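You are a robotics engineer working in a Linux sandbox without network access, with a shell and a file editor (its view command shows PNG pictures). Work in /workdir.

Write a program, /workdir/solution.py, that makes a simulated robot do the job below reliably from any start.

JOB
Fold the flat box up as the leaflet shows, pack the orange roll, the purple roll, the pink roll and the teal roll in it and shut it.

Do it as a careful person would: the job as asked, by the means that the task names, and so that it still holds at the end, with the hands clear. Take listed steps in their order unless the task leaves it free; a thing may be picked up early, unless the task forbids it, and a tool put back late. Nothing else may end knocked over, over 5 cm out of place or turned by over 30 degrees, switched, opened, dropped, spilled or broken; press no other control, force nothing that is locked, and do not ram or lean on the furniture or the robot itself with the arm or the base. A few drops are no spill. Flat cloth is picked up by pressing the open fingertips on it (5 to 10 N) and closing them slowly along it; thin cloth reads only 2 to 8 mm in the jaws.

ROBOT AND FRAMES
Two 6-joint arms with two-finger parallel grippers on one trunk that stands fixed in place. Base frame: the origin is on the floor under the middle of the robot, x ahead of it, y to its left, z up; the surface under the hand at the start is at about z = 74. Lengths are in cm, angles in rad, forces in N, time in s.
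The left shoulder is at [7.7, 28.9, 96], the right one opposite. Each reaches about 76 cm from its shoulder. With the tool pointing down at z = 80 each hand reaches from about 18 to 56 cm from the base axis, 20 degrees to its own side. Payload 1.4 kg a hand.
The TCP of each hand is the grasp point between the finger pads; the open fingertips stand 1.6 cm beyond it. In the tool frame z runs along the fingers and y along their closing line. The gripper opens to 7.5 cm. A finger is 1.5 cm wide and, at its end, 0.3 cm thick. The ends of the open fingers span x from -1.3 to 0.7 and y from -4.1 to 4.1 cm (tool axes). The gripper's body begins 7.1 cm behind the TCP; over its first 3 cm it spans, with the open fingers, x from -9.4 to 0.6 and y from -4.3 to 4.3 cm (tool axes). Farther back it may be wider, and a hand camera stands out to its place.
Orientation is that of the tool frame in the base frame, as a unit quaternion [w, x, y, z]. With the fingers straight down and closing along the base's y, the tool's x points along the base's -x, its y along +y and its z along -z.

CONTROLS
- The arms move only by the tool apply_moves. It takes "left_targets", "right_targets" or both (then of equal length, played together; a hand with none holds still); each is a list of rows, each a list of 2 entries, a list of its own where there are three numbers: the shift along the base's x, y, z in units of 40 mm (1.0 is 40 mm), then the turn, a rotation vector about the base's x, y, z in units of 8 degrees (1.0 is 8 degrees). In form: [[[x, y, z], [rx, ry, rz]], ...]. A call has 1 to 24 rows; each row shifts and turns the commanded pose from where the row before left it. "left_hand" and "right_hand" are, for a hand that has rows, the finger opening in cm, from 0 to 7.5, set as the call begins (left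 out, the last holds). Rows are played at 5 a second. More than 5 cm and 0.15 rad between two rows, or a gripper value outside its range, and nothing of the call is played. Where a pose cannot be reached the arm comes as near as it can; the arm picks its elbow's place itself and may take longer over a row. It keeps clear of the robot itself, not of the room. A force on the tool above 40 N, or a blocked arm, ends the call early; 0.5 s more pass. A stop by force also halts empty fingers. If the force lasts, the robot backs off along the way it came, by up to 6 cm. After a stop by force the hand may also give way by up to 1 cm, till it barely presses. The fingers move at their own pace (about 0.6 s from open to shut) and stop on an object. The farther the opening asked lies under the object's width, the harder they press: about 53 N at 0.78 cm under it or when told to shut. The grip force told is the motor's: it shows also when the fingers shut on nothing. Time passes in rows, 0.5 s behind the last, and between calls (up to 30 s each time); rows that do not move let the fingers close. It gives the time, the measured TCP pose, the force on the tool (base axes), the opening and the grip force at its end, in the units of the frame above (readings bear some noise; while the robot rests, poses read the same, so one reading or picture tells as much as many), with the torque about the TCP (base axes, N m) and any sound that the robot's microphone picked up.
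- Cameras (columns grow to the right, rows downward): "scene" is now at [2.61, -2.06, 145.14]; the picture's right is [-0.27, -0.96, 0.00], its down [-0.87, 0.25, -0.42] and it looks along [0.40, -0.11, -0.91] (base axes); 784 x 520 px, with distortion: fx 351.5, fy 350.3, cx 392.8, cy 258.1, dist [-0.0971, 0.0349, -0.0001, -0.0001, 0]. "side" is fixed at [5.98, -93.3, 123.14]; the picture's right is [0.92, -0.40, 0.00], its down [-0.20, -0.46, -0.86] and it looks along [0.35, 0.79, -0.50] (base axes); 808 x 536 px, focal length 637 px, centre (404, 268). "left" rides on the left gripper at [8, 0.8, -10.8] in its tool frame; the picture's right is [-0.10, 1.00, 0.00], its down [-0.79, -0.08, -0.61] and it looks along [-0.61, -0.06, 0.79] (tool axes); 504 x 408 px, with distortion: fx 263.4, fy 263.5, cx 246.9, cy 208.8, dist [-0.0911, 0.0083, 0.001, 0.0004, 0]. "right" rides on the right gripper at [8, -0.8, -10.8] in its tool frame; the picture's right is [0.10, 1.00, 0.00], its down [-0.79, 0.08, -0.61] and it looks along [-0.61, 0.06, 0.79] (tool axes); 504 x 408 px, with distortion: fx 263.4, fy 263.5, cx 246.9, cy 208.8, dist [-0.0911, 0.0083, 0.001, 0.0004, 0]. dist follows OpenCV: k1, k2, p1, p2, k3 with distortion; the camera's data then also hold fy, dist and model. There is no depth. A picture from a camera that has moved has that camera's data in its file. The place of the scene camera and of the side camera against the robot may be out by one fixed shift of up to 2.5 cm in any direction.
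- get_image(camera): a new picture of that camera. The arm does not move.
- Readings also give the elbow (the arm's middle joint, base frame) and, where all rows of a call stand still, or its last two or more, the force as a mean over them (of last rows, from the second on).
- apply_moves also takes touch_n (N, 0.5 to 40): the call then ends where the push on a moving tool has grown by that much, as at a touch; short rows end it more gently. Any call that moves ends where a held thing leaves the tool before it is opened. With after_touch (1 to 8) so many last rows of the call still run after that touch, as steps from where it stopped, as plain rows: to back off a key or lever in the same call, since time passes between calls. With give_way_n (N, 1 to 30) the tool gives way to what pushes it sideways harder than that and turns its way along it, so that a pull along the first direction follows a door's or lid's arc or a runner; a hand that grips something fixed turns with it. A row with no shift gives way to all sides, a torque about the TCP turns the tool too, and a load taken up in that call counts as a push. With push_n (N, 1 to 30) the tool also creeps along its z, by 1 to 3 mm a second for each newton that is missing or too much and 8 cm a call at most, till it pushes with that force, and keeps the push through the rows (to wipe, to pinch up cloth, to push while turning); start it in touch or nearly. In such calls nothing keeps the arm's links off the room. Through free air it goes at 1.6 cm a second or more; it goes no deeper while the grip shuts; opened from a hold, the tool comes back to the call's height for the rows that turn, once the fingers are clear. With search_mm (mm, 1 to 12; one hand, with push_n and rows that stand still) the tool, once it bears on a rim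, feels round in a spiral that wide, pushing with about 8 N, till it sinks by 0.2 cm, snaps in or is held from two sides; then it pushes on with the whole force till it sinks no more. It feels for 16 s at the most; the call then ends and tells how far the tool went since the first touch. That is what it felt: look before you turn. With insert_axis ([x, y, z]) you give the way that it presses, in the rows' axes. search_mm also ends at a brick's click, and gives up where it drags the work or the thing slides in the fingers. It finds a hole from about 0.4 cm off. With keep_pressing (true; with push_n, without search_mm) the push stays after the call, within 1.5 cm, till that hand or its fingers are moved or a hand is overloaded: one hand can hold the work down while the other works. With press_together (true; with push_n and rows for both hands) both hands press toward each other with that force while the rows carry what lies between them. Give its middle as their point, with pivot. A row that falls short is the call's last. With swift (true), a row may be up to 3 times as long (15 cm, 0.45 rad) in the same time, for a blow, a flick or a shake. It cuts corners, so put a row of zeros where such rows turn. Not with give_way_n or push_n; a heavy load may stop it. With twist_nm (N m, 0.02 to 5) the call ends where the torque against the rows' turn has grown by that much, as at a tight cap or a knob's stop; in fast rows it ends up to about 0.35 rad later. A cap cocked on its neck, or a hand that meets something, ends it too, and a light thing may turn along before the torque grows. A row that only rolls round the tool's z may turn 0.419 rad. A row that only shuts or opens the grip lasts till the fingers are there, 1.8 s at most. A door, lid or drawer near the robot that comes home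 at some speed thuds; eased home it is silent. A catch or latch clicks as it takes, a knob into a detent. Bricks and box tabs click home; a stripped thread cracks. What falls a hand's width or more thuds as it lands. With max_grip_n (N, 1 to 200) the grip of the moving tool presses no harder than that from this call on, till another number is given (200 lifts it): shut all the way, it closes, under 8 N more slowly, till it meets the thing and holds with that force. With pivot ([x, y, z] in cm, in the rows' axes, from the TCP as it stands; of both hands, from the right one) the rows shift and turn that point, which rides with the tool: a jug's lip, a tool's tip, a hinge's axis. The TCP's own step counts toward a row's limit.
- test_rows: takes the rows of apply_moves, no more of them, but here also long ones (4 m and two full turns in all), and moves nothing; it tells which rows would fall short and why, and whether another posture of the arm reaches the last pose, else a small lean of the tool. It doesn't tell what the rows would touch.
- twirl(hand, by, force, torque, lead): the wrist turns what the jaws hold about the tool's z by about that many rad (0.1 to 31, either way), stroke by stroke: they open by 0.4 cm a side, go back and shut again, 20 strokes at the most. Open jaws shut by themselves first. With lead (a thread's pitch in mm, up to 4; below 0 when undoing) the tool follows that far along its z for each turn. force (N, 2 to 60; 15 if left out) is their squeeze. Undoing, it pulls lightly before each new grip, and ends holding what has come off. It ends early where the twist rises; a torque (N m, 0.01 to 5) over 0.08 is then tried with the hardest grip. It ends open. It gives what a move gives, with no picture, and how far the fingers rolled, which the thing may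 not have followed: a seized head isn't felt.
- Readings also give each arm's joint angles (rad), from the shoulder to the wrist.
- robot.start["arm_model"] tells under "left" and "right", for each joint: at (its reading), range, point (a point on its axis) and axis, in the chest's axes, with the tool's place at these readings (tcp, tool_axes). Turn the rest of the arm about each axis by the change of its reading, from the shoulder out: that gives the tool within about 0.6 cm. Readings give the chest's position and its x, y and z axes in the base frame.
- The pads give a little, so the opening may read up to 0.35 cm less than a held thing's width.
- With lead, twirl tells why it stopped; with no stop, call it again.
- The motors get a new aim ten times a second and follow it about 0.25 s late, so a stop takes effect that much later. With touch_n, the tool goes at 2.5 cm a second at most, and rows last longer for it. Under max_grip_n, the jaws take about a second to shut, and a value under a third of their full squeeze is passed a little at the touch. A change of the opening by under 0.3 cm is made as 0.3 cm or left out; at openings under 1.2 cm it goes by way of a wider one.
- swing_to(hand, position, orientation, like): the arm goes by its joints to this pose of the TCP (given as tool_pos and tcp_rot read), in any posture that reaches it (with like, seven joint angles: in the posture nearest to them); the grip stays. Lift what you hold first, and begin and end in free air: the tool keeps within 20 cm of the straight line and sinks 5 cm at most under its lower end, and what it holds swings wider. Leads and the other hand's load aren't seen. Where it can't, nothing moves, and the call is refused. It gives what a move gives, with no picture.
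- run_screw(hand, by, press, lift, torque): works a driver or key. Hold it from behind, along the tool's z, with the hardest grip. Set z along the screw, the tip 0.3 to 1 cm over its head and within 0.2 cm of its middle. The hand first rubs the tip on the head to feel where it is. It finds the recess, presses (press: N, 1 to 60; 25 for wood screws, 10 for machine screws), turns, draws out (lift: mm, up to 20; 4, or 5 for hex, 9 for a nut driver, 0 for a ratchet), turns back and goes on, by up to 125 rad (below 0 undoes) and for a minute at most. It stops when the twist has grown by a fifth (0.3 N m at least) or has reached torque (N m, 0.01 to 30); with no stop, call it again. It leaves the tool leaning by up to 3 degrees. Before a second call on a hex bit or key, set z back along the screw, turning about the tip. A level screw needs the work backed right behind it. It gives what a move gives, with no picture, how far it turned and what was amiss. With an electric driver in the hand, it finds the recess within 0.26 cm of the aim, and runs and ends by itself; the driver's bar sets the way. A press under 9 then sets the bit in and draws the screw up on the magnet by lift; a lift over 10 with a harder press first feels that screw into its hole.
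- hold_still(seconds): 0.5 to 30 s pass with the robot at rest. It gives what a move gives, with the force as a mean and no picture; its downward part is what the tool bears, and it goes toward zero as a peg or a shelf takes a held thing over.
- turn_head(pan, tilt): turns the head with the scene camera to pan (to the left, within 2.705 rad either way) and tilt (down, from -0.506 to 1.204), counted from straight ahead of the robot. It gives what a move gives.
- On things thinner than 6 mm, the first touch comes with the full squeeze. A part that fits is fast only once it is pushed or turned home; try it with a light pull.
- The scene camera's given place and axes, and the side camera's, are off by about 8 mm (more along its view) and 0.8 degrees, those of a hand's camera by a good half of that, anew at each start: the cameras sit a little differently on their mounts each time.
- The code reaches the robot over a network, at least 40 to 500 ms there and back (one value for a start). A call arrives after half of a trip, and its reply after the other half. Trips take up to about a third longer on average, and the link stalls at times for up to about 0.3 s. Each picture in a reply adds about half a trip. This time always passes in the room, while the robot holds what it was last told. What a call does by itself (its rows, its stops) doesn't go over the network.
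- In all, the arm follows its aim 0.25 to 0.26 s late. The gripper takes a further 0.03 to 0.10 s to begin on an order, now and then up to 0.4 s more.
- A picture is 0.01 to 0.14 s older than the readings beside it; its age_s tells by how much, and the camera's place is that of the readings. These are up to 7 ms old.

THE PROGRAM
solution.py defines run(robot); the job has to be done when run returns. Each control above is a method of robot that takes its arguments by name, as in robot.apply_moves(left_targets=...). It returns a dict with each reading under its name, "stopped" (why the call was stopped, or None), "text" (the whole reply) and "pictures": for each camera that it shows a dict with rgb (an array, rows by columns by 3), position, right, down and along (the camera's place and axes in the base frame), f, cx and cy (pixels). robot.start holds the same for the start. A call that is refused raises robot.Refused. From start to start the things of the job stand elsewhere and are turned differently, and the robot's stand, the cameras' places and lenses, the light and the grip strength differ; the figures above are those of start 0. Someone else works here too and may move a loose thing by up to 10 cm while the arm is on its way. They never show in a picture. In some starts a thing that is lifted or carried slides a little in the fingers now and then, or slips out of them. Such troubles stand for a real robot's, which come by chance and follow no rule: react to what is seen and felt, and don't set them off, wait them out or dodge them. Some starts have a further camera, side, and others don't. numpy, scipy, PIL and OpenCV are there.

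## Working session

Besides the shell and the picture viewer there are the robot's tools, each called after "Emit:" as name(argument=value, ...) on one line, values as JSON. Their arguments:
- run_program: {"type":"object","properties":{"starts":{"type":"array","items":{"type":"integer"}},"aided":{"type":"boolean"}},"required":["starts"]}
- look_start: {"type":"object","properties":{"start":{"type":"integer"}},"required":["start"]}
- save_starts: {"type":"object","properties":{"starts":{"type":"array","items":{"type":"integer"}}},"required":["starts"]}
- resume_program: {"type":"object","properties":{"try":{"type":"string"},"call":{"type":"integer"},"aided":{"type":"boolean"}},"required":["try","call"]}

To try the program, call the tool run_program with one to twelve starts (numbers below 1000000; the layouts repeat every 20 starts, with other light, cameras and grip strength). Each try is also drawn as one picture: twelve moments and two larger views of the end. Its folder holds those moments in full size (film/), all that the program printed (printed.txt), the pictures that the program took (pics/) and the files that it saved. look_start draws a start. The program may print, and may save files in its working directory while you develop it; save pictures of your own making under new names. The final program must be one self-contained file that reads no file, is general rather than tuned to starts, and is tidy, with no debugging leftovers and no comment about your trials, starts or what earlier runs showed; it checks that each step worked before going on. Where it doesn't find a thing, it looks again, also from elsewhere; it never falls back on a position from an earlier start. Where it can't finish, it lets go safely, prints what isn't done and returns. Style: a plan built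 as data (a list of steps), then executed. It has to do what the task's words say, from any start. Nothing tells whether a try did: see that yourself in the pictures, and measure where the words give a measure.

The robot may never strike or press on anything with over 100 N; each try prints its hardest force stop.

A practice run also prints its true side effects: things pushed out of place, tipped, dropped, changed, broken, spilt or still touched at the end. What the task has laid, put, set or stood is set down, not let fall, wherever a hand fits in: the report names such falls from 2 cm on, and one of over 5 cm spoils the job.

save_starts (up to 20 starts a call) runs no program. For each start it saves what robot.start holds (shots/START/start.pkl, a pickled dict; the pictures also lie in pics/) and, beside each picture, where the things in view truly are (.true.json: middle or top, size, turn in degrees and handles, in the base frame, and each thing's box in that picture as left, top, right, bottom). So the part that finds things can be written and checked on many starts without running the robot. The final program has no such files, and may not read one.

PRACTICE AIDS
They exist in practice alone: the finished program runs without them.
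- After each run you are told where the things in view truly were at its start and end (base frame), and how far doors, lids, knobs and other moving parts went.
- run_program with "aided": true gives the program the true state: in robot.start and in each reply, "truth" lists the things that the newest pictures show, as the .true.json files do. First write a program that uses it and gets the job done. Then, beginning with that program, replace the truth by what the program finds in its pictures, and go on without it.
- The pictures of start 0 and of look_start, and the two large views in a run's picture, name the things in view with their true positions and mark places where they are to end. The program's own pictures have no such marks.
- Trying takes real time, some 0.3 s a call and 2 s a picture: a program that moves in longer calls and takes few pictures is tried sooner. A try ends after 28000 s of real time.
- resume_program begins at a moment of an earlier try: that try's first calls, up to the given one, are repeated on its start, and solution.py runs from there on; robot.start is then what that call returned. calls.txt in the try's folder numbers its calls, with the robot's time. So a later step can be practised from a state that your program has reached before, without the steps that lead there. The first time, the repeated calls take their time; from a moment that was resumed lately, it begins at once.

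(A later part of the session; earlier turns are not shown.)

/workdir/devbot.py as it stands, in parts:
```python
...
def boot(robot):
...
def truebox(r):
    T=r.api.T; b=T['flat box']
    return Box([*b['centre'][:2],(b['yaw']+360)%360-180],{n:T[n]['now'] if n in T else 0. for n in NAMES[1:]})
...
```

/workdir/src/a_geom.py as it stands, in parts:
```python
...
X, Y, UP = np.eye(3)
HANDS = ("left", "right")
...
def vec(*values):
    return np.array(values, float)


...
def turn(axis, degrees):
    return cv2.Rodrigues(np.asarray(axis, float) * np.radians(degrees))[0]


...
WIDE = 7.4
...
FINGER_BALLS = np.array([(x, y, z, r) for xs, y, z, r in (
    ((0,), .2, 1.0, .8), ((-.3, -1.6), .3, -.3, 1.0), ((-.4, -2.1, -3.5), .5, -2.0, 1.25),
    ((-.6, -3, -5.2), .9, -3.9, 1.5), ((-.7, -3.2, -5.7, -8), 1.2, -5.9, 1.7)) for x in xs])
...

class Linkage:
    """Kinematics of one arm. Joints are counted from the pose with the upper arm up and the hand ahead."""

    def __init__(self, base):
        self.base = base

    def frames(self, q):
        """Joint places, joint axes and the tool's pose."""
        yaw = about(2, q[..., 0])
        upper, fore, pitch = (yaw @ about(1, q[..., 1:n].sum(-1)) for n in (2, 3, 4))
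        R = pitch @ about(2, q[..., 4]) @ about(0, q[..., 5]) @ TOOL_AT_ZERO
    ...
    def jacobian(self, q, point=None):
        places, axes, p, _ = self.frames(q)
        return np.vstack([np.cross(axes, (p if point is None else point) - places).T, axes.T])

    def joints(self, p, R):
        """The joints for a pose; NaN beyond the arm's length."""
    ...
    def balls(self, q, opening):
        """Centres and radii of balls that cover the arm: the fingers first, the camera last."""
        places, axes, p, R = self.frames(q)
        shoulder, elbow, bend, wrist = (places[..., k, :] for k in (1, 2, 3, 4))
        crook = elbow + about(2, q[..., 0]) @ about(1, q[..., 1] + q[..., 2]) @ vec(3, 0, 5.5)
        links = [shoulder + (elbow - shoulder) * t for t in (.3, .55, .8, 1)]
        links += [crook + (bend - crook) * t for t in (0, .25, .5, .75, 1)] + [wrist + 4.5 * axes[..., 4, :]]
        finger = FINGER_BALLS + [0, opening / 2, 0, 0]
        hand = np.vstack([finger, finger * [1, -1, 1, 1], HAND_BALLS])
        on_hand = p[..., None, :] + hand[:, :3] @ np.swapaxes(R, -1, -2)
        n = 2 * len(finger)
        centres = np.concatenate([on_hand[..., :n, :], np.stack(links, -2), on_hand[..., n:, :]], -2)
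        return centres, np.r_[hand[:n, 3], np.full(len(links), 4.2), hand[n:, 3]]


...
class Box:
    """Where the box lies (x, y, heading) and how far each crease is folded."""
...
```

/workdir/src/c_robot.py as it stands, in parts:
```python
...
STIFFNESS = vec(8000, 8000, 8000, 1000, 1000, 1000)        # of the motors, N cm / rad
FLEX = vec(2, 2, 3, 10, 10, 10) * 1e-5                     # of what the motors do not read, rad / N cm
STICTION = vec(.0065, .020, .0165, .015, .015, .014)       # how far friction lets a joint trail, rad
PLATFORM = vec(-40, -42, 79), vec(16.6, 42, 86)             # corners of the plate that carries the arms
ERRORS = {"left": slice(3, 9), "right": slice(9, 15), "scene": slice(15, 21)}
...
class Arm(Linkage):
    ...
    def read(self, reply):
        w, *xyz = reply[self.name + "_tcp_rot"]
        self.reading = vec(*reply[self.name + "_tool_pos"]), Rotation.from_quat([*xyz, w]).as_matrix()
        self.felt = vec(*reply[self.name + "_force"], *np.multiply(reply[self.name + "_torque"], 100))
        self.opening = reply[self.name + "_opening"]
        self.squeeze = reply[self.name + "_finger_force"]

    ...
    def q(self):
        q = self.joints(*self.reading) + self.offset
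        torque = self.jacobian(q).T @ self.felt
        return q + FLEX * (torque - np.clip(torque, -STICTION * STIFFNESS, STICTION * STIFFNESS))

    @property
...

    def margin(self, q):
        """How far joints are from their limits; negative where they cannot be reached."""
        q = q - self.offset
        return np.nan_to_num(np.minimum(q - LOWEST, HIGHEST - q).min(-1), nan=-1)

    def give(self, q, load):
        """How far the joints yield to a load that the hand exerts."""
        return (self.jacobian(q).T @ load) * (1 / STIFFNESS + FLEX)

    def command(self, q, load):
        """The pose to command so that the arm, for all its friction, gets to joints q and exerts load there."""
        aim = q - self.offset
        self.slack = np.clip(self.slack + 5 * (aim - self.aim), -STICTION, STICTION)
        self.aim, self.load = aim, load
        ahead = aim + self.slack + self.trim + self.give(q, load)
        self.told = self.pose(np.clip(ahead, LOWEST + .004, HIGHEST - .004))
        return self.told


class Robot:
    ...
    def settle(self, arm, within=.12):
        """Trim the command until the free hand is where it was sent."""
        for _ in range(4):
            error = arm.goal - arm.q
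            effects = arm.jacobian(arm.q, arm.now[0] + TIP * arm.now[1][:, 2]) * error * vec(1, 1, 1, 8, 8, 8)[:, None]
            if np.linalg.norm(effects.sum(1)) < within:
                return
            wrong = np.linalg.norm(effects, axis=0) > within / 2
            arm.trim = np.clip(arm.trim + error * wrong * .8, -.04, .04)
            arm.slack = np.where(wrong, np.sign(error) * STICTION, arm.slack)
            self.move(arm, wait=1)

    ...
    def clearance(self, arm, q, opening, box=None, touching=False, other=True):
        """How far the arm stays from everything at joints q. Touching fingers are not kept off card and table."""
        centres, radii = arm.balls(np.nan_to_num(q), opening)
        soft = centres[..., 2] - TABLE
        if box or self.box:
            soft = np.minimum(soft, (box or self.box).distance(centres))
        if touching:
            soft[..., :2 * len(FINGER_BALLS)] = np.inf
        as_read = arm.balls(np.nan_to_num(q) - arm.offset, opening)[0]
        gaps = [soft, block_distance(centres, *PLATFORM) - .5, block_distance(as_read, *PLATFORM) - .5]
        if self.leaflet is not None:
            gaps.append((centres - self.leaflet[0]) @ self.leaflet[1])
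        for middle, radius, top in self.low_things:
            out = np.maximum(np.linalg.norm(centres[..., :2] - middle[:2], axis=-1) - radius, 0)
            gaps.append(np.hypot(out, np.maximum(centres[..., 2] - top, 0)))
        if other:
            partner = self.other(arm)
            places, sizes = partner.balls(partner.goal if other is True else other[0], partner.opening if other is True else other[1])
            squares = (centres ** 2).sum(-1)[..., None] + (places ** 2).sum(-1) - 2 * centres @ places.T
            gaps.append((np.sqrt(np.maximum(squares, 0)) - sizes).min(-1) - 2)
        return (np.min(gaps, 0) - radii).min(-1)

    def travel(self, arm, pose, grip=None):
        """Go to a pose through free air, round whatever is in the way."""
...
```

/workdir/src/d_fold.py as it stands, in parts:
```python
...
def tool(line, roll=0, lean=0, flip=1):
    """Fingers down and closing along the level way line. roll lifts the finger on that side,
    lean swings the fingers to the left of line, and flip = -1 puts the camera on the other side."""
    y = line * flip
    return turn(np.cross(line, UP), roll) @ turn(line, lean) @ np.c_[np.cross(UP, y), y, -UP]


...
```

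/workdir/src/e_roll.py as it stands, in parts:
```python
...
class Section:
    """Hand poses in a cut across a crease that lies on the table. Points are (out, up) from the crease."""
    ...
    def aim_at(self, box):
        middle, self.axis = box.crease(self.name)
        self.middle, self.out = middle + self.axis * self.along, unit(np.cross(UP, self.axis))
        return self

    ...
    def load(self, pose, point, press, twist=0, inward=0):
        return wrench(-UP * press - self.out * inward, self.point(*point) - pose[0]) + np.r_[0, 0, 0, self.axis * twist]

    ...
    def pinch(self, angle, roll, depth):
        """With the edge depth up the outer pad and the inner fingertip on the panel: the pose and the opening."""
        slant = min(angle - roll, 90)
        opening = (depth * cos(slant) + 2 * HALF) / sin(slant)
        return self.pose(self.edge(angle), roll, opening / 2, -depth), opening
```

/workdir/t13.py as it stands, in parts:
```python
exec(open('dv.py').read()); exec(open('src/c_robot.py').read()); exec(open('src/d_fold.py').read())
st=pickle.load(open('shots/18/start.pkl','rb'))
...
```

```bash
cd /workdir; cat devbot.py common.py e19.py e21.py mock.py mk.sh l.sh
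```

```text
# ======== dev harness
import pickle,glob,sys,traceback
np.set_printoptions(precision=2,suppress=True,linewidth=200)
TRUE={'left side':'far side','right side':'near side','left front ear':'far front ear','right front ear':'near front ear','left back ear':'far back ear','right back ear':'near back ear','left lid wing':'far wing','right lid wing':'near wing','lid flap':'flap'}
class Api:
    def __init__(s,r): s.r=r; s.start=r.start; s.T={}; s.n=0; s.t=r.start['time_s']; s.see(r.start); s.ex=None; s.keys=set()
    def see(s,o):
        s.fresh=set()
        for t in o.get('truth') or []:
            n=t['name'].replace('flat box ',''); n=TRUE.get(n,n); s.T[n]=t; s.fresh.add(n)
    def __getattr__(s,name):
        def f(**k):
            s.k=k; o=getattr(s.r,name)(**k); s.n+=1; s.see(o); s.t=o.get('time_s',s.t); s.o=o
            if o.get('stopped'): print('STOP',s.n,o['stopped'][:110])
            ex=[l for l in o['text'].split('\n') if l.split(':')[0] not in o and l.strip()] if name=='apply_moves' else s.ex
            if ex and ex!=s.ex: print('TEXT',s.n,[l[:200] for l in ex[:3]])
            s.ex=ex
            for key in o:
                if key not in s.start and key not in('stopped','text','truth') and 'stop' not in key and 'mean' not in key and 'allow' not in key and (key not in s.keys or 'reach' in key): s.keys.add(key); print('KEY',s.n,key,str(o[key])[:200])
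            if o.get('sound'): print('SOUND',s.n,o['sound'])
            return o
        return f
HIST={}
def save(r,tag=''):
    st=dict(arms={h:{k:v for k,v in a.__dict__.items()} for h,a in r.arms.items()},box=r.box and (r.box.place,r.box.angles),rest={k:v for k,v in r.__dict__.items() if k not in('api','arms','box','seen')},n=r.api.n,T=r.api.T)
    HIST[r.api.t]=pickle.dumps(st); pickle.dump(HIST,open('state.pkl','wb'))
    if tag: print(f'== {tag}: call {r.api.n}')
def boot(robot):
    if robot.start['time_s']==0: r=Robot(Api(robot))
    else:
        r=Robot.__new__(Robot); r.api=Api(robot); r.arms={h:Arm.__new__(Arm) for h in HANDS}
        H=pickle.load(open(glob.glob(f'/workdir/runs/{RESUME}*/state.pkl')[0],'rb')); HIST.update({t:v for t,v in H.items() if t<=robot.start['time_s']+.7})
        st=pickle.loads(HIST[max(HIST)]); assert abs(max(HIST)-robot.start['time_s'])<1.5,(max(HIST),robot.start['time_s'])
        for h,a in st['arms'].items(): r.arms[h].__dict__.update({'unsure':False,**a})
        r.box=st['box'] and Box(*st['box']); r.__dict__.update(st['rest']); r.api.n=st['n']; r.api.T={**st['T'],**r.api.T}
    globals()["CUR"]=r; return r
def truebox(r):
    T=r.api.T; b=T['flat box']
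    return Box([*b['centre'][:2],(b['yaw']+360)%360-180],{n:T[n]['now'] if n in T else 0. for n in NAMES[1:]})
def say(r,tag,arm=None,parts=(),extra=''):
    T=r.api.T; out=f'{r.api.n} {tag}:'
    if arm:
        p,R=arm.now; g=arm.pose(arm.goal)
        out+=f' dp{((p-g[0])@r.box.R).round(1)} dr{(np.degrees(rotation_vector(R@g[1].T))@r.box.R).round(0)} F{(arm.felt[:3]@r.box.R).round(0)} o{arm.opening:.2f} g{arm.squeeze:.0f}'
    out+=' | '+' '.join(f"{n}={T[n]['now']:.0f}{'' if n in r.api.fresh else '*'}/{r.box.angles[n]:.0f}" for n in parts if n in T)
    if 'flat box' in T: b=truebox(r); out+=f" B{b.place[:2]}{b.place[2]:.0f}/{r.box.place.round(1)}"
    print(out,extra)
_bf=best_fit
def best_fit(view,box,prior,loose,ranges):
    if not globals().get('MOCK') and 'flat box' in CUR.api.T:
        d={k:v for k,v in view.__dict__.items() if k not in('brown','light')}
        pickle.dump((d,box.place,box.angles,prior,loose,ranges,truebox(CUR).angles,CUR.api.fresh),open(f'look_{CUR.api.n:03d}.pkl','wb'))
    return _bf(view,box,prior,loose,ranges)
SHORT={'far side':'fs','near side':'ns','far front ear':'ffe','near front ear':'nfe','far back ear':'fbe','near back ear':'nbe','front wall':'fw','wall top':'wt','inner wall':'iw','back wall':'bw','lid':'lid','far wing':'fwg','near wing':'nwg','flap':'flap'}
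_take=Robot.take; LAST={}
def V(v,d=1): return ','.join(f'{x:.{d}f}'.replace('-0.0','0.0') if d else str(int(round(x))) for x in v)
def take(r,reply):
    _take(r,reply); api=r.api; fr=[f for f in traceback.extract_stack()[:-1] if f.name not in('play','move','<module>')][-1]
    out=f'{api.n} {fr.name}:{fr.lineno}'; B=r.box.R if r.box else np.eye(3)
    for h,a in r.arms.items():
        if h+'_targets' in api.k or api.k.get('hand')==h:
            p,R=a.now; g=a.pose(a.goal)
            out+=f' {h[0].upper()}{len(api.k.get(h+"_targets",[]))} e{V((p+TIP*R[:,2]-g[0]-TIP*g[1][:,2])@B)} r{V(np.degrees(rotation_vector(R@g[1].T))@B,0)} F{V(a.felt[:3]@B,0)} T{V(a.felt[3:]@B,0)} o{a.opening:.1f}g{a.squeeze:.0f}'
    ch=[n for n in SHORT if n in api.T and abs(api.T[n]['now']-LAST.get(n,0))>.9]; LAST.update({n:api.T[n]['now'] for n in ch})
    out+=' | '+' '.join(f'{SHORT[n]}{LAST[n]:.0f}' for n in ch)
    if 'flat box' in api.T:
        b=truebox(r).place
        if np.abs((b-LAST.get('b',0))*[1,1,.3]).max()>.25: out+=' B'+V(b); LAST['b']=b
    open('log.txt','a').write(out+'\n'); return reply
Robot.take=take
def note(*a): print(*a); print('#',*a,file=open('log.txt','a'))
def snap(r,fit,name=None):
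    view,box=fit.view,fit.box
    s=1.3; im=cv2.resize(view.rgb[:,:,::-1],None,fx=s,fy=s); P,N,O=card_edges(view,box)
    if len(P):
        off,ok=edge_offsets(view,P,N,3)
        for u,o,k in zip(view.project(P),off,ok): cv2.circle(im,tuple(int(v) for v in (u+.5)*s),1,(0,255,0) if k and abs(o)<1.5 else (0,0,255),-1)
    cv2.imwrite(f'fit_{r.api.n:03d}{name or ""}.png',im)
def calibrate(r,arm,spots):
    for (x,y,z),head,roll,lean in spots:
        opts=[placed(r.box.at((x+dx,y+dy,z)),tool(turn(UP,head+dh)@Y,roll,lean+dl)) for dx in (0,-4,4) for dy in (0,5) for dh in (0,-25,25) for dl in (0,-15,-30,-45,15)]
        ok=[o for o in opts if merit(r,arm,[o])>1]
        r.travel(arm,ok[0],WIDE); f=r.look(arm.name,slid=0); snap(r,f)
        say(r,'cal',arm,extra=f'{np.degrees(arm.offset).round(1)} {f.change[:3]} {np.degrees(f.change[3:]).round(1)} {f.agree}/{f.count}')
def drag(r,arm,goal):
    a=r.box; b=Box(goal); R=tool(Y)
    def P(box,h,z): return placed(box.at((0,0,z)),turn(UP,box.place[2]+h)@R)
    h=choose((0,30,-30,60,-60,90,-90),lambda h:merit(r,arm,[P(a,h,4),P(a,h,.3),P(b,h,.3)]),'drag')
    r.travel(arm,P(a,h,3),WIDE); r.move(arm,P(a,h,.3),step=.5,load=wrench(-UP*5),wait=2)
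    way=unit(b.origin-a.origin)
    r.move(arm,P(b,h,.3),step=.5,swing=2,load=wrench(-UP*5+way*2),wait=2)
    r.move(arm,load=wrench(-UP*2),wait=2); r.move(arm,P(b,h,9),step=1); r.box=b; r.look(arm.name,slid=1.5); say(r,'seen',arm)
def begin(robot):
    r=boot(robot); R=r.arms['right']; L=r.arms['left']
    if not r.box:
        r.box=truebox(r); r.doubt[:3,:3]=np.diag(vec(1,1,2)**2)
        r.leaflet=vec(r.api.T['label roll tray']['centre'][0]+17,0,74),vec(-.866,0,.5)
        r.travel(L,(vec(28,32,100),tool(Y)))
        calibrate(r,R,[((2,0,16),0,0,0),((0,-4,8),90,15,0),((-2,-8,8),-60,-20,0),((0,-18,9),0,15,-20)])
        drag(r,R,(34,-16,0)); save(r,'dragged')
    return r,R,L
RESUME="038"
def fs(r,arm,f):
    p,R=arm.now; a=np.degrees(np.arctan2(R[2,1]*f.flip,R[:,1]@f.out*f.flip)); th=r.api.T[f.name]['now']
    g=arm.pose(arm.goal)[0]; tq=(arm.felt[3:]+np.cross(p-f.middle,arm.felt[:3]))@f.axis
    return f'[a{a:.0f} th{th:.0f} o{arm.opening:.1f} e{(p-g)@f.out:.1f},{(p-g)[2]:.1f} F{arm.felt[:3]@f.out:.0f},{arm.felt[2]:.0f} T{tq:.0f}]'
def reach_range(r,arm,poses,op=1):
    q=arm.joints(np.array([p for p,_ in poses]),np.array([R for _,R in poses]))
    return np.minimum(arm.margin(q)*10-.5,r.clearance(arm,q,op,touching=True)+.3)
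def sections(r,name,width):
    return [Section(name,width,al,le,fl).aim_at(r.box) for al in (0,-2.5,2.5,-5,5) for le in (0,-10,10,-20,20,-30,30) for fl in (1,-1)]
def edge_fold(r,arm,name,width,N=22,G=11.5,top=20,H=3):
    b0=truebox(r).place; th0=r.box.angles[name]; rolls=np.arange(-4,top+1,3.); d=6.6-width*cos(th0); h=max(0,min(1.5,width*sin(th0)-.1))
    def pose(f,a,back=0,extra=0):
        th,op,t=f.edge_grip(d,a,h); return f.pose(t,a,-op/2-extra*.15,back)
    def rate(f): return min(reach_range(r,arm,[pose(f,-4,7)]+[pose(f,a) for a in rolls],WIDE).min(),1.5)+.7-abs(f.lean)/60-abs(f.along)/25
    f=choose(sections(r,name,width),rate,'fold')
    r.travel(arm,pose(f,-4,7),WIDE); snap(r,r.look(arm.name)); f.aim_at(r.box)
    out=f'edge {name} d{d:.1f} N{N} G{G} {f.along},{f.lean},{f.flip}: '; _,op,t=f.edge_grip(d,-4,h)
    r.move(arm,pose(f,-4,1.2,1),step=1,grip=WIDE,wait=1); r.settle(arm,.25)
    P=pose(f,-4); r.move(arm,pose(f,-4,0,1),step=.3,load=f.load(P,t,2),wait=2)
    r.move(arm,P,load=f.load(P,t,2),grip=op-.1,squeeze=20,wait=3)
    for k in (.5,1): r.move(arm,load=f.load(P,t,N*k),wait=3)
    r.move(arm,load=f.load(P,t,N,0,H),grip=op-1.5,squeeze=G,wait=3); pass
    for i in range(1,len(rolls),2):
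        G=min(G+2.5,18); part=rolls[i:i+2]; a=part[-1]; th,op,t=f.edge_grip(d,a,h); P=pose(f,a); tw=op*(crease_torque(th,th0)/width+1-G*sin(th-a))/cos(th-a)
        r.move(arm,*[pose(f,x) for x in part],load=f.load(P,t,N,tw,H),grip=0,squeeze=G,wait=1); pass
    rest=springs_back_to(th); a=min(rolls,key=lambda x:abs(f.edge_grip(d,x,h)[0]-(rest+th)/2)); _,op,t=f.edge_grip(d,a,h); P=pose(f,a)
    r.move(arm,P,swing=7,load=f.load(P,t,N*.7),grip=arm.opening+.5,wait=1); pass
    r.move(arm,load=f.load(P,t,1),grip=min(WIDE,arm.opening+1),wait=3); r.move(arm,pose(f,a,4),step=1.2); r.move(arm,f.pose((6,0),0,0,13),grip=WIDE,wait=2)
    r.box=r.box.folded({name:rest}); snap(r,r.look(arm.name,{name:(0,rest+20)},1))
    print(out,f"rest {r.api.T[name]['now']:.0f}/{r.box.angles[name]:.0f} box{(truebox(r).place-b0).round(1)}")
def pinch_fold(r,arm,name,width,top=70,N=5):
    b0=truebox(r).place; rest=r.box.angles[name]; rolls=np.arange(-20,top+1,2.5)
    def depth(a): return min(2.2,(width*sin(rest))/cos(a),(width-.6)*sin(rest-a))
    def rate(f):
        m=reach_range(r,arm,[f.pinch(90+a,a,2.2)[0] for a in rolls]); m0=reach_range(r,arm,[f.pinch(rest,a,depth(a))[0] for a in rolls[:11]],5)
        m1=reach_range(r,arm,[f.pose(f.edge(rest),a,2,5) for a in rolls[:11]],6)-.5
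        ok=np.flatnonzero(np.minimum(np.minimum(m0,m1),m[:11])>0)
        if not len(ok): return -1
        n=ok[0]+np.argmax(np.r_[m[ok[0]:],-1]<0); f.rolls=rolls[ok[0]:n]
        return f.rolls[-1]-f.rolls[0]*.3-abs(f.lean)/15-abs(f.along)/5
    f=choose(sections(r,name,width),rate,'pinch'); rolls=f.rolls; a=rolls[0]; h=depth(a)
    out=f'pinch {name} {rest:.0f} a{a:.0f}..{rolls[-1]:.0f} h{h:.1f} {f.along},{f.lean},{f.flip}: '
    note(out); P,op=f.pinch(rest,a,h); above=lambda by:(f.pinch(rest,a,h)[0][0]-P[1][:,2]*by,P[1])
    r.travel(arm,above(h+5),6); snap(r,r.look(arm.name)); f.aim_at(r.box)
    r.move(arm,above(h+1),step=1,grip=op+1.2,wait=1); r.settle(arm,.25); r.move(arm,above(0),step=.5,load=wrench(-UP*1.5),wait=2); pass
    for th in np.linspace(rest,90+a,4)[1:]:
        P,op=f.pinch(th,a,h); r.move(arm,P,load=f.load(P,(0,0),N,crease_torque(th,rest)),grip=op if th<89+a else 0,squeeze=200,step=.6,wait=2); pass
    for i in range(1,len(rolls),8):
        part=rolls[i:i+8]; P=f.pinch(90+part[-1],part[-1],h)[0]
        r.move(arm,*[f.pinch(90+x,x,h)[0] for x in part[::-2][::-1]],swing=5.1,load=f.load(P,(0,0),N,crease_torque(90+part[-1],rest))); pass
    for x in (4,8):
        x+=rolls[-1]; P=f.pinch(90+x,x,h)[0]
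        try: r.move(arm,P,load=f.load(P,(0,0),N,crease_torque(90+x,rest)),wait=2); pass
        except Failed as e: print(e)
    r.api.get_image(camera='side')
    rest=springs_back_to(88+rolls[-1]); back=[x for x in rolls[::-1] if 90+x>rest]; a=back[-1]; P=f.pinch(90+a,a,h)[0]
    r.move(arm,*[f.pinch(90+x,x,h)[0] for x in back[::2]],P,swing=5.1,load=f.load(P,(0,0),1),wait=1); pass
    r.move(arm,grip=3,wait=3); r.move(arm,(P[0]-P[1][:,2]*(h+1),P[1]),f.pose(f.edge(rest),0,2,4),f.pose((0,0),0,0,13),step=1.2); r.move(arm,grip=WIDE,wait=2)
    r.box=r.box.folded({name:rest}); snap(r,r.look(arm.name,{name:(20,110)},1.5))
    print(out,f"rest {r.api.T[name]['now']:.0f}/{r.box.angles[name]:.0f} box{(truebox(r).place-b0).round(1)}")
def run(robot):
    r,R,L=begin(robot)
    for name in ('near side',):
        try:
            for k in range(4):
                th=r.box.angles[name]
                if th>72: break
                if th<11: edge_fold(r,R,name,3.92,G=11,top=26)
                else: pinch_fold(r,R,name,3.92)
                if not globals().get('MOCK'): r.box=r.box.folded({name:r.api.T[name]['now']})
                save(r,'grip')
        except Failed as e: note('FAIL',e); r.api.get_image(camera='side'); r.api.get_image(camera='right'); return; R.load*=0; r.move(R,grip=WIDE,wait=2); r.move(R,lifted(R.now,5),grip=WIDE); r.box=truebox(r)
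RESUME=""
def run(robot):
    r=boot(robot); r.box=truebox(r); r.leaflet=vec(r.api.T['label roll tray']['centre'][0]+15,0,74),vec(-.866,0,.5); r.low_things=[(vec(35,0,0),60,80)]
    rng=np.random.default_rng(1); D=[]; keep=STICTION.copy(); STICTION[:]=0
    for k in range(16):
        Q={}
        for h,a in r.arms.items():
            s=1 if h=='left' else -1
            while True:
                P=vec(rng.uniform(22,52),s*rng.uniform(16,45),rng.uniform(86,104)),turn(UP,rng.uniform(-90,90))@tool(Y,rng.uniform(-55,55),rng.uniform(-55,25))
                q=a.joints(*P)
                if a.margin(q)>.12 and r.clearance(a,q,WIDE)>4 and (a.balls(q,WIDE)[0][:,1]*s).min()>8: break
            try: r.travel(a,P); Q[h]=q
            except Failed as e: print(e)
        for sgn in (1,-1):
            d=sgn*vec(.03,.055,-.05,.04,.04,.04)
            r.play({h:[q-d*t for t in (.5,1,1,.75,.5,.3,.15,0)] for h,q in Q.items()},wait=2)
            for h,q in Q.items(): a=r.arms[h]; D.append((h,q,np.sign(d),q-a.joints(*a.reading),a.felt,r.api.o[h+'_joint angles']))
    pickle.dump(D,open('fric.pkl','wb'))
"""Dry run without physics: renders the box that the program believes in. usage: mock.py start | mock.py run call"""
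import sys,pickle,json,glob,os,copy,numpy as np,cv2
from scipy.spatial.transform import Rotation as Rt
G={'__name__':'sol'}; exec(compile(open('/workdir/solution.py').read(),'solution.py','exec'),G)
class Mock:
    Refused=Exception
    def __init__(s,i):
        s.start=st=pickle.load(open(f'/workdir/shots/{i}/start.pkl','rb')); T={}
        for f in glob.glob(f'/workdir/shots/{i}/pics/*.true.json'):
            for t in json.load(open(f))['things']: T[t['name']]=t
        st['truth']=list(T.values()); s.o={k:copy.deepcopy(v) for k,v in st.items() if k not in('pictures','truth','arm_model')}; s.o['text']=''
        s.P={h:(np.array(st[h+'_tool_pos']),Rt.from_quat(np.roll(st[h+'_tcp_rot'],-1)).as_matrix()) for h in('left','right')}
    def reply(s):
        r=G.get('CUR')
        for h,a in r.arms.items():
            p,R=a.pose(a.aim); s.P[h]=p,R; s.o[h+'_tool_pos']=list(p); s.o[h+'_tcp_rot']=list(np.roll(Rt.from_matrix(R).as_quat(),1)); s.o[h+'_force']=[0,0,0]; s.o[h+'_torque']=[0,0,0]
        s.o['time_s']+=1; s.o['stopped']=None; return dict(s.o)
    def apply_moves(s,**k):
        for h in s.P:
            if h+'_hand' in k: assert h+'_targets' in k; s.o[h+'_opening']=k[h+'_hand']
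            assert len(k.get(h+'_targets',[]))<=24 and np.isfinite(np.array(k.get(h+'_targets',[0]))).all()
        if os.environ.get('OFF'):
            for h,a in G['CUR'].arms.items():
                if h+'_targets' in k:
                    p,R=a.pose(a.aim); o=a.told[0]-p; l=getattr(s,h,o*0); setattr(s,h,o)
                    if np.linalg.norm(o)>3: print(G['CUR'].api.n+1,len(k[h+'_targets']),o.round(1),'%.1f d%.1f rot%.0f'%(np.linalg.norm(o),np.linalg.norm(o-l),np.degrees(np.linalg.norm(G['rotation_vector'](a.told[1]@R.T)))))
        return s.reply()
    def swing_to(s,**k): return s.reply()
    def hold_still(s,**k): return s.reply()
    def get_image(s,camera):
        r=G['CUR']; pic=dict(s.start['pictures'][camera])
        if camera in s.P:
            a=r.arms[camera]; p,R=a.pose(a.aim); C=R@a.camera[1]; pic.update(position=p+R@a.camera[0],right=C[:,0],down=C[:,1],along=C[:,2])
            if len(a.mounts)<5: a.mounts=[np.zeros(3)]*5
        v=G['View'](pic); W,H=v.size
        if camera in s.P: p,R=a.pose(a.aim+a.offset); v.eye,v.R=p+R@(a.camera[0]+np.median(a.mounts,0)),R@a.camera[1]
        im=np.full((H*2,W*2,3),120,'u1'); b=r.box; Q=[]
        for n,pn in G['PANELS'].items():
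            o=np.array(pn[3]); o=np.concatenate([np.linspace(x,y,8)[:-1] for x,y in zip(o,np.roll(o,-1,0))]); F=[b.on(n,np.c_[o,o[:,0]*0+z]) for z in(.15,-.15)]
            F.sort(key=lambda f:-np.linalg.norm(f.mean(0)-v.eye)); Q.append((n!='base',abs(b.angles.get(n,0))>5,-np.linalg.norm(F[0].mean(0)-v.eye),F))
        px=lambda P:np.int32(v.project(P)*2+1)
        for q in sorted(Q,key=lambda q:q[:3]):
            cv2.fillPoly(im,[px(q[3][0])],(50,45,40) if q[1] else (170,135,95)); cv2.fillPoly(im,[px(q[3][1])],(170,135,95))
            if not q[0]:
                for sl in G['SLOTS']: cv2.fillPoly(im,[px(b.on('base',np.c_[sl,[.15]*4]))],(60,60,60))
        pic['rgb']=cv2.resize(im,(int(W),int(H)),interpolation=cv2.INTER_AREA); return dict(pictures={camera:pic},text='',time_s=s.o['time_s'])
os.makedirs('/tmp/mock',exist_ok=True); os.chdir('/tmp/mock'); G['MOCK']=True
m=Mock(int(sys.argv[1]))
if len(sys.argv)>2:
    H=pickle.load(open(glob.glob(f'/workdir/runs/{G["RESUME"]}*/state.pkl')[0],'rb')); t=[t for t,v in H.items() if pickle.loads(v)['n']==int(sys.argv[2])][0]
    m.start['time_s']=m.o['time_s']=t; m.start['truth']=[]
G['run'](m)
#!/bin/bash
cd /workdir; cat src/[a-y]_*.py devbot.py common.py $1 > solution.py; python3 -m py_compile solution.py
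#!/bin/bash
# print the newest run's call log: l.sh [from call] [to call] [run]
d=$(ls -d runs/${3:-*}* | tail -1); awk -v a=${1:-0} -v b=${2:-99999} '$1=="#"{if(n>=a-1&&n<=b)print;next}{n=$1} n>=a&&n<=b' $d/log.txt | cut -c1-${W:-190}
```

View /workdir/start0/pics/000_side.png

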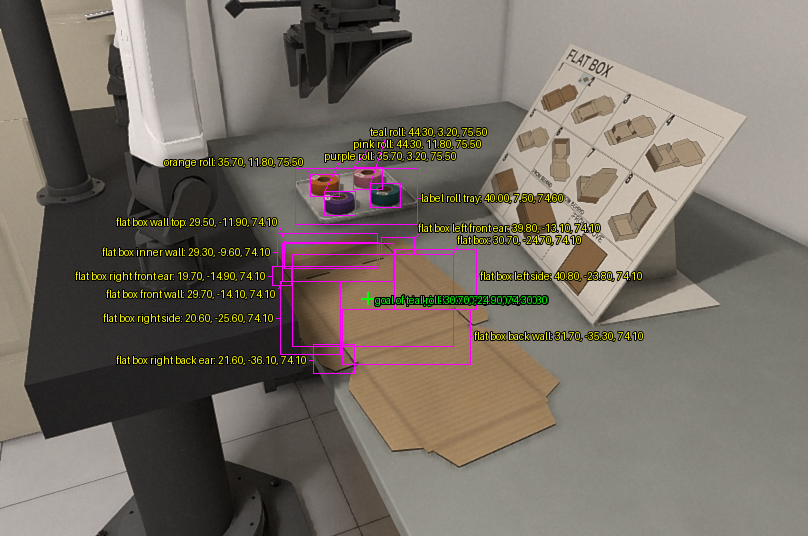

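```bash
cd /workdir; cat > t14.py <<'E'
import pickle,numpy as np
exec(open('src/a_geom.py').read())
np.set_printoptions(precision=1,suppress=True,linewidth=200)
D=pickle.load(open('runs/040_start9/fric.pkl','rb'))
L=Linkage(vec(6,0,0))
for h in HANDS:
    E=[d for d in D if d[0]==h]
    print(h)
    for a,b in zip(E[::2],E[1::2]):
        q=a[1]; half=(a[3]-b[3])/2*a[2]; mid=(a[3]+b[3])/2
        pl,ax,p,R=L.frames(q)
        J=L.jacobian(q)
        ta=J.T@a[4]; tb=J.T@b[4]
        print(np.degrees(q).round(0),'half',half*1000,'mid',mid*1000,'r %.0f %.0f'%(np.hypot(*(pl[4]-pl[0])[:2]),np.hypot(*(pl[4]-pl[0])[:2])-np.hypot(*(pl[2]-pl[0])[:2])*np.sign(q[1])),'T',((ta-tb)/2*a[2]).round(0))
E
python3 t14.py; tail -5 runs/040_start18/log.txt; tail -12 runs/040_start18/printed.txt | cut -c1-300
```

```text
left
[ 27.   0.  40.  21.   6. -56.] half [ 5.1 17.1 19.5 12.7 13.6 13. ] mid [ 2.7 -2.3 -2.6 -1.1 -1.3  3.1] r 28 26 T [   6.   35. -119.   70.   -3.    7.]
[ 39.  19.  17.  68. -44.  44.] half [ 6.  24.9 20.  14.7 16.4 15.9] mid [-2.6 -7.2  1.3 -3.1 -2.  -4.7] r 32 22 T [ -63.   25. -116.   73.  -13.  -14.]
[ 49.   4.  19.  77. -34.   3.] half [ 8.5 17.6 17.4 15.1 16.2 16.8] mid [-1.3 -3.  -2.3  0.5 -1.3  0.1] r 27 24 T [-60.  18. -92.  46. -12.  -5.]
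[ 24. -45.  48.  46.  -3. -66.] half [ 0.6  4.  17.4  6.7 17.7 11.5] mid [-3.5 -5.1 -2.7 -4.5  3.3 -4.3] r 13 30 T [  -7.   44. -103.   48.    0.    4.]
[ 20.   2.  24.  23. -24.  67.] half [ 5.  18.5 16.9 10.7 16.8 11.9] mid [ 0.4 -2.8 -4.1 -0.4 -1.8  1.4] r 32 30 T [ -30.   32. -128.   83.  -17.  -17.]
[ 11.   9.   4.  42. -20.  34.] half [ 6.  18.8 11.4 10.5 15.7 13.3] mid [-3.5 -3.3 -5.9 -0.4  1.8 -0.6] r 36 29 T [ -46.    6. -102.   84.  -22.  -13.]
[ 23.  11.   0.  65. -22.  43.] half [ 6.4 20.1 18.3 15.7 15.1 14. ] mid [ -3.3   0.9 -11.4   3.5  -1.5  -3. ] r 34 27 T [ -38.   31. -122.   91.  -19.  -17.]
[  5.  -6.  42.  21.  30. -34.] half [ 4.4 18.4 20.9  9.2 19.5 14.4] mid [ -6.7   1.7 -10.5   0.2   5.5  -5.8] r 26 27 T [ 16.   8. -73.  47.   3.  -0.]
[ 18.   5.  36.  59. -24. -39.] half [ 6.8 13.7 14.4 10.5 15.4 15. ] mid [-6.3 -1.3 -0.1 -2.9 -4.3 -2.9] r 25 21 T [-49.   0. -73.  57. -24.   1.]
[ -4.  -2.  63. -28.  20. -82.] half [ 4.8 14.  21.5  5.4 16.4 13.5] mid [-4.9  6.4 -2.1 -5.2  4.  -0.7] r 24 26 T [   6.   15. -104.   44.    2.    2.]
[ 8.  2. 27. 16. -7. 53.] half [ 5.9 18.7 16.2 12.4 14.7 12.4] mid [-5.  -2.2 -7.5  6.6  2.3 -1.5] r 32 30 T [ -56.   39. -111.   65.  -25.  -15.]
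[-13.  13.  28.  68. -12. -17.] half [ 5.6 19.1 16.2 15.9 14.7 16.2] mid [ -0.8   3.1 -10.1   1.1  -3.3   2. ] r 28 20 T [-19.  15. -84.  54. -14.  -8.]
[ 18.  40. -12.  63. -48.  86.] half [ 3.5 24.4 18.7 12.5 15.8 10.4] mid [-4.1 -2.4 -3.5 -2.6  0.6 -3.7] r 43 24 T [-114.   69. -169.  121.  -20.  -28.]
[ 10.  -4.  22.  64. -10.   9.] half [ 2.6 14.2 16.7 11.  17.8 10.5] mid [-6.1 -0.7 -3.4 -1.5 -2.  -2.7] r 26 27 T [  -4.   22. -113.   77.   -5.   -9.]
[-15. -11.  31.  58.   2. -19.] half [ 4.4 16.8 20.9 12.1 14.8 11.8] mid [-4.   6.2 -8.3 -6.4  0.2 -1.3] r 24 27 T [ -10.   30. -101.   57.  -13.   -4.]
right
[  1.   6.  19.  37. -10.  86.] half [ 4.9 19.2 21.6 15.6 13.9 12.7] mid [-0.6  0.3 -6.8  5.   0.8  0.1] r 33 28 T [ -27.   39. -140.   96.  -18.  -23.]
[-34. -20.  44.  65.  20.  43.] half [ 6.8 11.6 19.  14.8 16.  13.2] mid [ 4.9 -1.  -6.4  1.8  0.9  2.3] r 18 25 T [ 10.  13. -85.  53. -24. -16.]
[  6.  -4.  28.  52.  46. -16.] half [ 5.2 16.9 20.9 15.9 14.4 10. ] mid [-2.5 -3.1 -8.7  2.4  0.5 -3.5] r 27 27 T [ 21.  16. -74.  38. -13.  -7.]
[-12.  25.  -5.  57.  23.  73.] half [ 4.3 25.  12.   9.5 18.2 11.2] mid [ 0.3 -1.7 -8.4  6.7 -0.  -1.9] r 40 27 T [  21.   29. -107.   74.  -10.  -22.]
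[-24.  -6.  33.  69.  26. -62.] half [ 5.2 15.7 17.6 13.1 12.4 11.6] mid [ 4.8 -7.8 -0.9 -1.8 -0.9  5.9] r 23 24 T [  3.  18. -84.  51. -16.   4.]
[ 9. 12. 16. 38.  8. 28.] half [ 4.6 22.8 16.4 12.  13.1 14.9] mid [ 1.4 -6.4 -3.1  0.7  0.6 -0.7] r 35 28 T [ -11.   56. -138.   86.  -15.  -16.]
[ 27.   6.  26.  72. -18.  61.] half [ 6.9 19.3 17.8 13.5 14.7 13.9] mid [ 3.  -4.1 -2.1  5.9 -3.2  6. ] r 27 22 T [ -25.   35. -120.   69.  -26.  -18.]
[ 18.  25.  12.  24. -31. -52.] half [ 5.7 26.2 23.9 20.3 18.5 14.6] mid [ 2.  -4.1 -6.   3.6 -7.9 -0.4] r 40 27 T [ -40.   17. -113.   73.  -27.    5.]
[-45. -11.  22.  59.  22. -13.] half [ 2.5 14.8 17.1 13.4 16.6 11. ] mid [ 1.4 -1.1 -4.6  2.   0.8  0.5] r 25 28 T [ 28.  20. -96.  60.   1.  -1.]
[ -5. -22.  42.  54.  29.  21.] half [10.9  8.2 16.2 10.3 15.  17.4] mid [ 4.5  3.6 -5.5  0.7  0.   2.7] r 19 27 T [  2.  25. -88.  39. -25. -11.]
[-31.  -6.  24.  73.   7. -80.] half [ 7.4 11.4 17.7 14.2 10.2 14.3] mid [ 2.4 -4.2 -4.7  1.5 -0.   4.1] r 24 25 T [-24.  27. -77.  36. -15.  -0.]
[ 13. -37.  50.  26.  18.   1.] half [ 5.7  6.  18.6 14.6 13.3 15. ] mid [ 6.7 -0.9 -5.3  3.4 -6.3  5.9] r 17 31 T [ -23.   40. -110.   56.  -22.  -13.]
[-27.  -8.  59. -16.  28. -77.] half [ 4.2 14.6 20.3 14.9 15.1 13.2] mid [ 3.3 -6.7 -4.2  0.  -3.7  3.6] r 25 26 T [ -6.  -2. -76.  35.   2.   2.]
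[ 30.  13.   2.  51. -27. -37.] half [ 5.4 21.  17.5 14.3 16.8 15.5] mid [ 2.3 -3.9 -4.6  0.9 -4.6  2.4] r 36 28 T [ -81.   35. -140.   97.  -20.    8.]
[ -32.    1.   30.   70.   29. -108.] half [ 7.  13.7 15.2 11.3 13.3 14. ] mid [ 1.1 -7.8 -5.5  2.2  3.8  7.8] r 25 23 T [   5.   29. -100.   56.  -15.    8.]
[ 15.  -7.  31.  63. -13.  -9.] half [ 6.3 14.1 16.1  9.4 12.8 12.8] mid [ 3.2 -1.6 -5.5  5.5 -6.9  5.9] r 24 25 T [ -31.   26. -114.   70.  -16.   -4.]
63 run:951 L10 e0.2,0.6,0.1 r1,0,0 F3,2,2 T5,8,0 o7.5g0 R10 e0.3,0.2,-0.1 r1,1,0 F3,0,1 T6,5,-8 o7.5g0 | 
64 travel:691 L15 e0.1,-0.1,0.4 r0,0,-1 F1,0,2 T2,6,-5 o7.5g0 | 
65 travel:691 R20 e-0.1,0.1,-0.1 r0,1,1 F2,-1,0 T2,6,3 o7.5g0 | 
66 run:951 L10 e-0.4,-0.3,-0.9 r-1,0,-1 F-1,0,-2 T-4,-5,-4 o7.5g0 R10 e-0.3,-0.7,-0.3 r-1,0,0 F-1,-2,-1 T-3,-4,3 o7.5g0 | 
67 run:951 L10 e-0.4,0.2,-0.5 r0,2,0 F-2,-1,-2 T-7,-5,0 o7.5g0 R10 e-0.3,0.9,-0.4 r0,3,0 F-2,-1,-1 T0,-5,0 o7.5g0 | 
KEY 67 left hand out of reach, approached as far as the arm can row 2 (row 2: the arm would meet the robot's body; short by 0.8 cm and 0.052 rad)
Traceback (most recent call last):
  File "solution.py", line 951, in run
    r.play({h:[q-d*t for t in (.5,1,1,.75,.5,.3,.15,0)] for h,q in Q.items()},wait=2)
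    ~~~~~~^^^^^^^^^^^^^^^^^^^^^^^^^^^^^^^^^^^^^^^^^^^^^^^^^^^^^^^^^^^^^^^^^^^^^^^^^^^
  File "solution.py", line 606, in play
    raise Stopped(trouble)
<run_path>.Stopped: left hand out of reach, approached as far as the arm can: row 2 (row 2: the arm would meet the robot's body; short by 0.8 cm and 0.052 rad)
```

```bash
cd /workdir; cat > e22.py <<'E'
RESUME=""
def run(robot):
    r=boot(robot); r.box=truebox(r); r.leaflet=vec(r.api.T['label roll tray']['centre'][0]+15,0,74),vec(-.866,0,.5); r.low_things=[(vec(35,0,0),60,80)]
    rng=np.random.default_rng(1)
    for k in range(16):
        for h,a in r.arms.items():
            s=1 if h=='left' else -1
            while True:
                P=vec(rng.uniform(22,52),s*rng.uniform(16,45),rng.uniform(86,104)),turn(UP,rng.uniform(-90,90))@tool(Y,rng.uniform(-55,55),rng.uniform(-55,25))
                q=a.joints(*P)
                if a.margin(q)>.12 and r.clearance(a,q,WIDE)>4 and (a.balls(q,WIDE)[0][:,1]*s).min()>8: break
            r.travel(a,P)
            c,rad=a.balls(q,WIDE); n=2*len(FINGER_BALLS)
            up=c[n:n+4]; hand=np.r_[c[:n],c[n+9:]]; hr=np.r_[rad[:n],rad[n+9:]]
            d=(np.linalg.norm(hand[:,None]-np.r_[up,[a.frames(q)[0][1]]],axis=2)-hr[:,None]).min()
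            fo=c[n+4:n+9]; d2=(np.linalg.norm(c[-4:,None]-fo,axis=2)-rad[-4:,None]).min()
            if h=='left' or d<8: print(k,h,np.degrees(q).round(0),P[0].round(0),'cam',c[-1].round(0),'self %.1f cam-fore %.1f'%(d,d2))
    for t in r.api.T.values():
        if t['name'] in('flat box','flat box lid','flat box lid flap','flat box back wall','flat box inner wall','pink roll'): print(t)
E
./mk.sh e22.py; python3 mock.py 18
```

```text
0 left [ 27.  -0.  40.  21.   6. -56.] [37. 44. 89.] cam [33. 32. 96.] self 22.6 cam-fore 13.1
1 left [ 39.  19.  17.  68. -44.  44.] [32. 39. 91.] cam [20. 45. 97.] self 15.4 cam-fore 13.4
2 left [ 49.   4.  19.  77. -34.   3.] [26. 40. 98.] cam [ 17.  39. 109.] self 8.8 cam-fore 12.2
3 left [ 24. -45.  48.  46.  -4. -66.] [ 28.  35. 100.] cam [ 22.  23. 107.] self 13.1 cam-fore 12.7
4 left [ 20.   2.  24.  23. -24.  67.] [47. 42. 98.] cam [ 36.  51. 101.] self 26.8 cam-fore 13.7
5 left [ 11.   9.   4.  42. -20.  34.] [ 48.  34. 101.] cam [ 35.  41. 104.] self 25.5 cam-fore 13.3
6 left [ 23.  11.   0.  65. -22.  43.] [40. 40. 99.] cam [ 28.  46. 106.] self 21.0 cam-fore 13.4
7 left [  5.  -6.  42.  21.  30. -34.] [37. 39. 91.] cam [28. 28. 94.] self 17.7 cam-fore 13.3
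8 left [ 18.   5.  36.  59. -24. -39.] [28. 27. 90.] cam [ 23.  26. 104.] self 13.4 cam-fore 11.9
9 left [ -4.  -2.  63. -28.  20. -82.] [44. 29. 90.] cam [36. 17. 93.] self 19.5 cam-fore 13.7
10 left [ 8.  2. 27. 16. -7. 53.] [48. 37. 97.] cam [ 35.  44. 101.] self 26.7 cam-fore 13.1
11 left [-13.  13.  28.  68. -12. -17.] [23. 21. 89.] cam [ 19.  22. 104.] self 9.8 cam-fore 12.7
12 left [ 18.  40. -12.  63. -48.  86.] [50. 34. 88.] cam [45. 48. 90.] self 24.6 cam-fore 14.0
13 left [ 10.  -4.  22.  64. -10.   9.] [30. 32. 96.] cam [ 20.  33. 106.] self 10.7 cam-fore 12.9
14 left [-15. -11.  31.  58.   2. -19.] [28. 23. 95.] cam [ 17.  23. 105.] self 10.5 cam-fore 12.9
15 left [-18. -50.  67.  29.  31. -28.] [27. 30. 93.] cam [14. 25. 93.] self 5.8 cam-fore 13.2
{'name': 'flat box', 'centre': [39.5, -10.4, 74.1], 'size': [16.3, 17.3, 0.3], 'yaw': 173.0, 'tilt': 0, 'foot_top_z': [74.0, 74.3], 'box': [-29, 113, 95, 215]}
{'name': 'pink roll', 'centre': [44.2, 22.6, 75.5], 'size': [5.4, 5.4, 2.2], 'yaw': -71.0, 'tilt': 0, 'foot_top_z': [74.4, 76.6], 'box': [221, 160, 258, 198]}
{'name': 'flat box back wall', 'centre': [38.2, -20.9, 74.1], 'moves': 'turns', 'axis': [-0.99, 0.11, 0.0], 'pivot': [38.5, -19.0, 74.1], 'now': -0.0, 'shut_open': [90.0, 0.0], 'box': [-29, 165, -1, 214]}
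{'name': 'flat box inner wall', 'centre': [41.2, 4.7, 74.1], 'handles': [[41.3, 5.8, 74.1]], 'moves': 'turns', 'axis': [0.99, -0.11, 0.0], 'pivot': [41.0, 2.8, 74.1], 'now': 0.0, 'shut_open': [90.0, 0.0], 'box': [91, 116, 143, 212]}
```

```bash
cd /workdir; python3 - <<'E'
import re
s=open('src/c_robot.py').read()
s=s.replace('''STICTION = vec(.0065, .020, .0165, .015, .015, .014)       # how far friction lets a joint trail, rad
''','''STICTION = vec(.005, -.003, .016, .0115, .014, .012)       # how far friction lets a joint trail, rad
STICTION_BY_REACH = vec(0, .00065, 0, 0, 0, 0)             # more of it for each cm that the wrist is out
SAG = vec(0, .0025, .005, 0, 0, 0)
''')
s=s.replace('''        return q + FLEX * (torque - np.clip(torque, -STICTION * STIFFNESS, STICTION * STIFFNESS))
''','''        friction = 1.15 * self.stiction(q) * STIFFNESS
        return q + FLEX * (torque - np.clip(torque, -friction, friction))
''')
s=s.replace('''    def margin(self, q):''','''    def stiction(self, q):
        return STICTION + STICTION_BY_REACH * max(np.linalg.norm((self.frames(q)[0][4] - self.base)[:2]), 8)

    def margin(self, q):''')
s=s.replace('''np.clip(self.slack + 5 * (aim - self.aim), -STICTION, STICTION)''','''np.clip(self.slack + 400 * (aim - self.aim), -1, 1)''')
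s=s.replace('''aim + self.slack + self.trim + self.give(q, load)''','''aim + self.slack * self.stiction(q) - SAG + self.trim + self.give(q, load)''')
s=s.replace('''            arm.trim = np.clip(arm.trim + error * wrong * .8, -.04, .04)
            arm.slack = np.where(wrong, np.sign(error) * STICTION, arm.slack)
''','''            arm.trim = np.clip(arm.trim + error * (wrong & (arm.slack * np.sign(error) > .9)), -.03, .03)
            arm.slack = np.where(wrong, np.sign(error), arm.slack)
''')
s=s.replace('''        if self.leaflet is not None:
''','''        own = np.linalg.norm(centres[..., None, :] - centres[..., None, UPPER_BALLS, :], axis=-1).min(-1) - 6.5
        own[..., UPPER_BALLS.start:UPPER_BALLS.stop + 7] = np.inf
        gaps.append(own)
        if self.leaflet is not None:
''')
open('src/c_robot.py','w').write(s)
s=open('src/a_geom.py').read()
s=s.replace('''for t in (.3, .55, .8, 1)]''','''for t in (0, .25, .5, .75, 1)]''')
s=s.replace('''np.full(len(links), 4.2)''','''LINK_RADII''')
s=s.replace('''

class Linkage:''','''LINK_RADII = vec(4.2, 4.2, 4.2, 4.2, 4.2, 4.2, 4.2, 4.2, 4.6, 5.4, 4.4)
UPPER_BALLS = slice(2 * len(FINGER_BALLS), 2 * len(FINGER_BALLS) + 4)


class Linkage:''',1)
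open('src/a_geom.py','w').write(s)
E
cat > e22.py <<'E'
RESUME=""
def reach_range(r,arm,poses,op=1):
    q=arm.joints(np.array([p for p,_ in poses]),np.array([R for _,R in poses]))
    return np.minimum(arm.margin(q)*10-.5,r.clearance(arm,q,op,touching=True,other=False)-.3)
def run(robot):
    r=boot(robot); rolls=np.arange(-15,80,5.)
    for y in (-14,-24):
      for head in (0,-20,20):
        out=f'y{y} h{head}: '
        for x in (32,35,38,41,44):
            r.box=Box((x,y,head)); out+=f' x{x}'
            for name in ('near side','far side'):
                res=[]
                for arm in r.arms.values():
                    best=0
                    for f in [Section(name,3.92,al,le,fl).aim_at(r.box) for al in (0,-4,4) for le in (0,-15,15,-30,30) for fl in (1,-1)]:
                        m=reach_range(r,arm,[f.pinch(90+a,a,1.5)[0] for a in rolls])
                        if m[1]>0: best=max(best,90+rolls[np.argmax(np.r_[m[1:],-1]<0)])
                    res.append('%3.0f'%best)
                out+=' '+name[0]+'/'.join(res)
        print(out)
E
./mk.sh e22.py; time python3 mock.py 18
```

```text
y-14 h0:  x32 n  0/  0 f140/150 x35 n140/145 f145/150 x38 n135/140 f  0/155 x41 n125/140 f  0/155 x44 n120/135 f  0/155
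y-14 h-20:  x32 n125/145 f140/155 x35 n120/155 f  0/155 x38 n125/155 f  0/155 x41 n120/150 f  0/155 x44 n115/145 f  0/155
y-14 h20:  x32 n  0/145 f150/150 x35 n155/140 f155/150 x38 n155/135 f155/150 x41 n155/130 f155/155 x44 n145/125 f155/  0
y-24 h0:  x32 n  0/  0 f  0/145 x35 n120/145 f  0/150 x38 n110/140 f  0/150 x41 n105/140 f  0/155 x44 n 95/135 f  0/155
y-24 h-20:  x32 n110/145 f  0/150 x35 n105/150 f  0/155 x38 n100/145 f  0/155 x41 n 95/145 f  0/155 x44 n 90/140 f  0/155
y-24 h20:  x32 n  0/145 f140/150 x35 n155/145 f145/150 x38 n145/140 f  0/155 x41 n120/140 f  0/155 x44 n105/135 f  0/155
real	0m14.704s
user	0m14.678s
sys	0m0.092s
```

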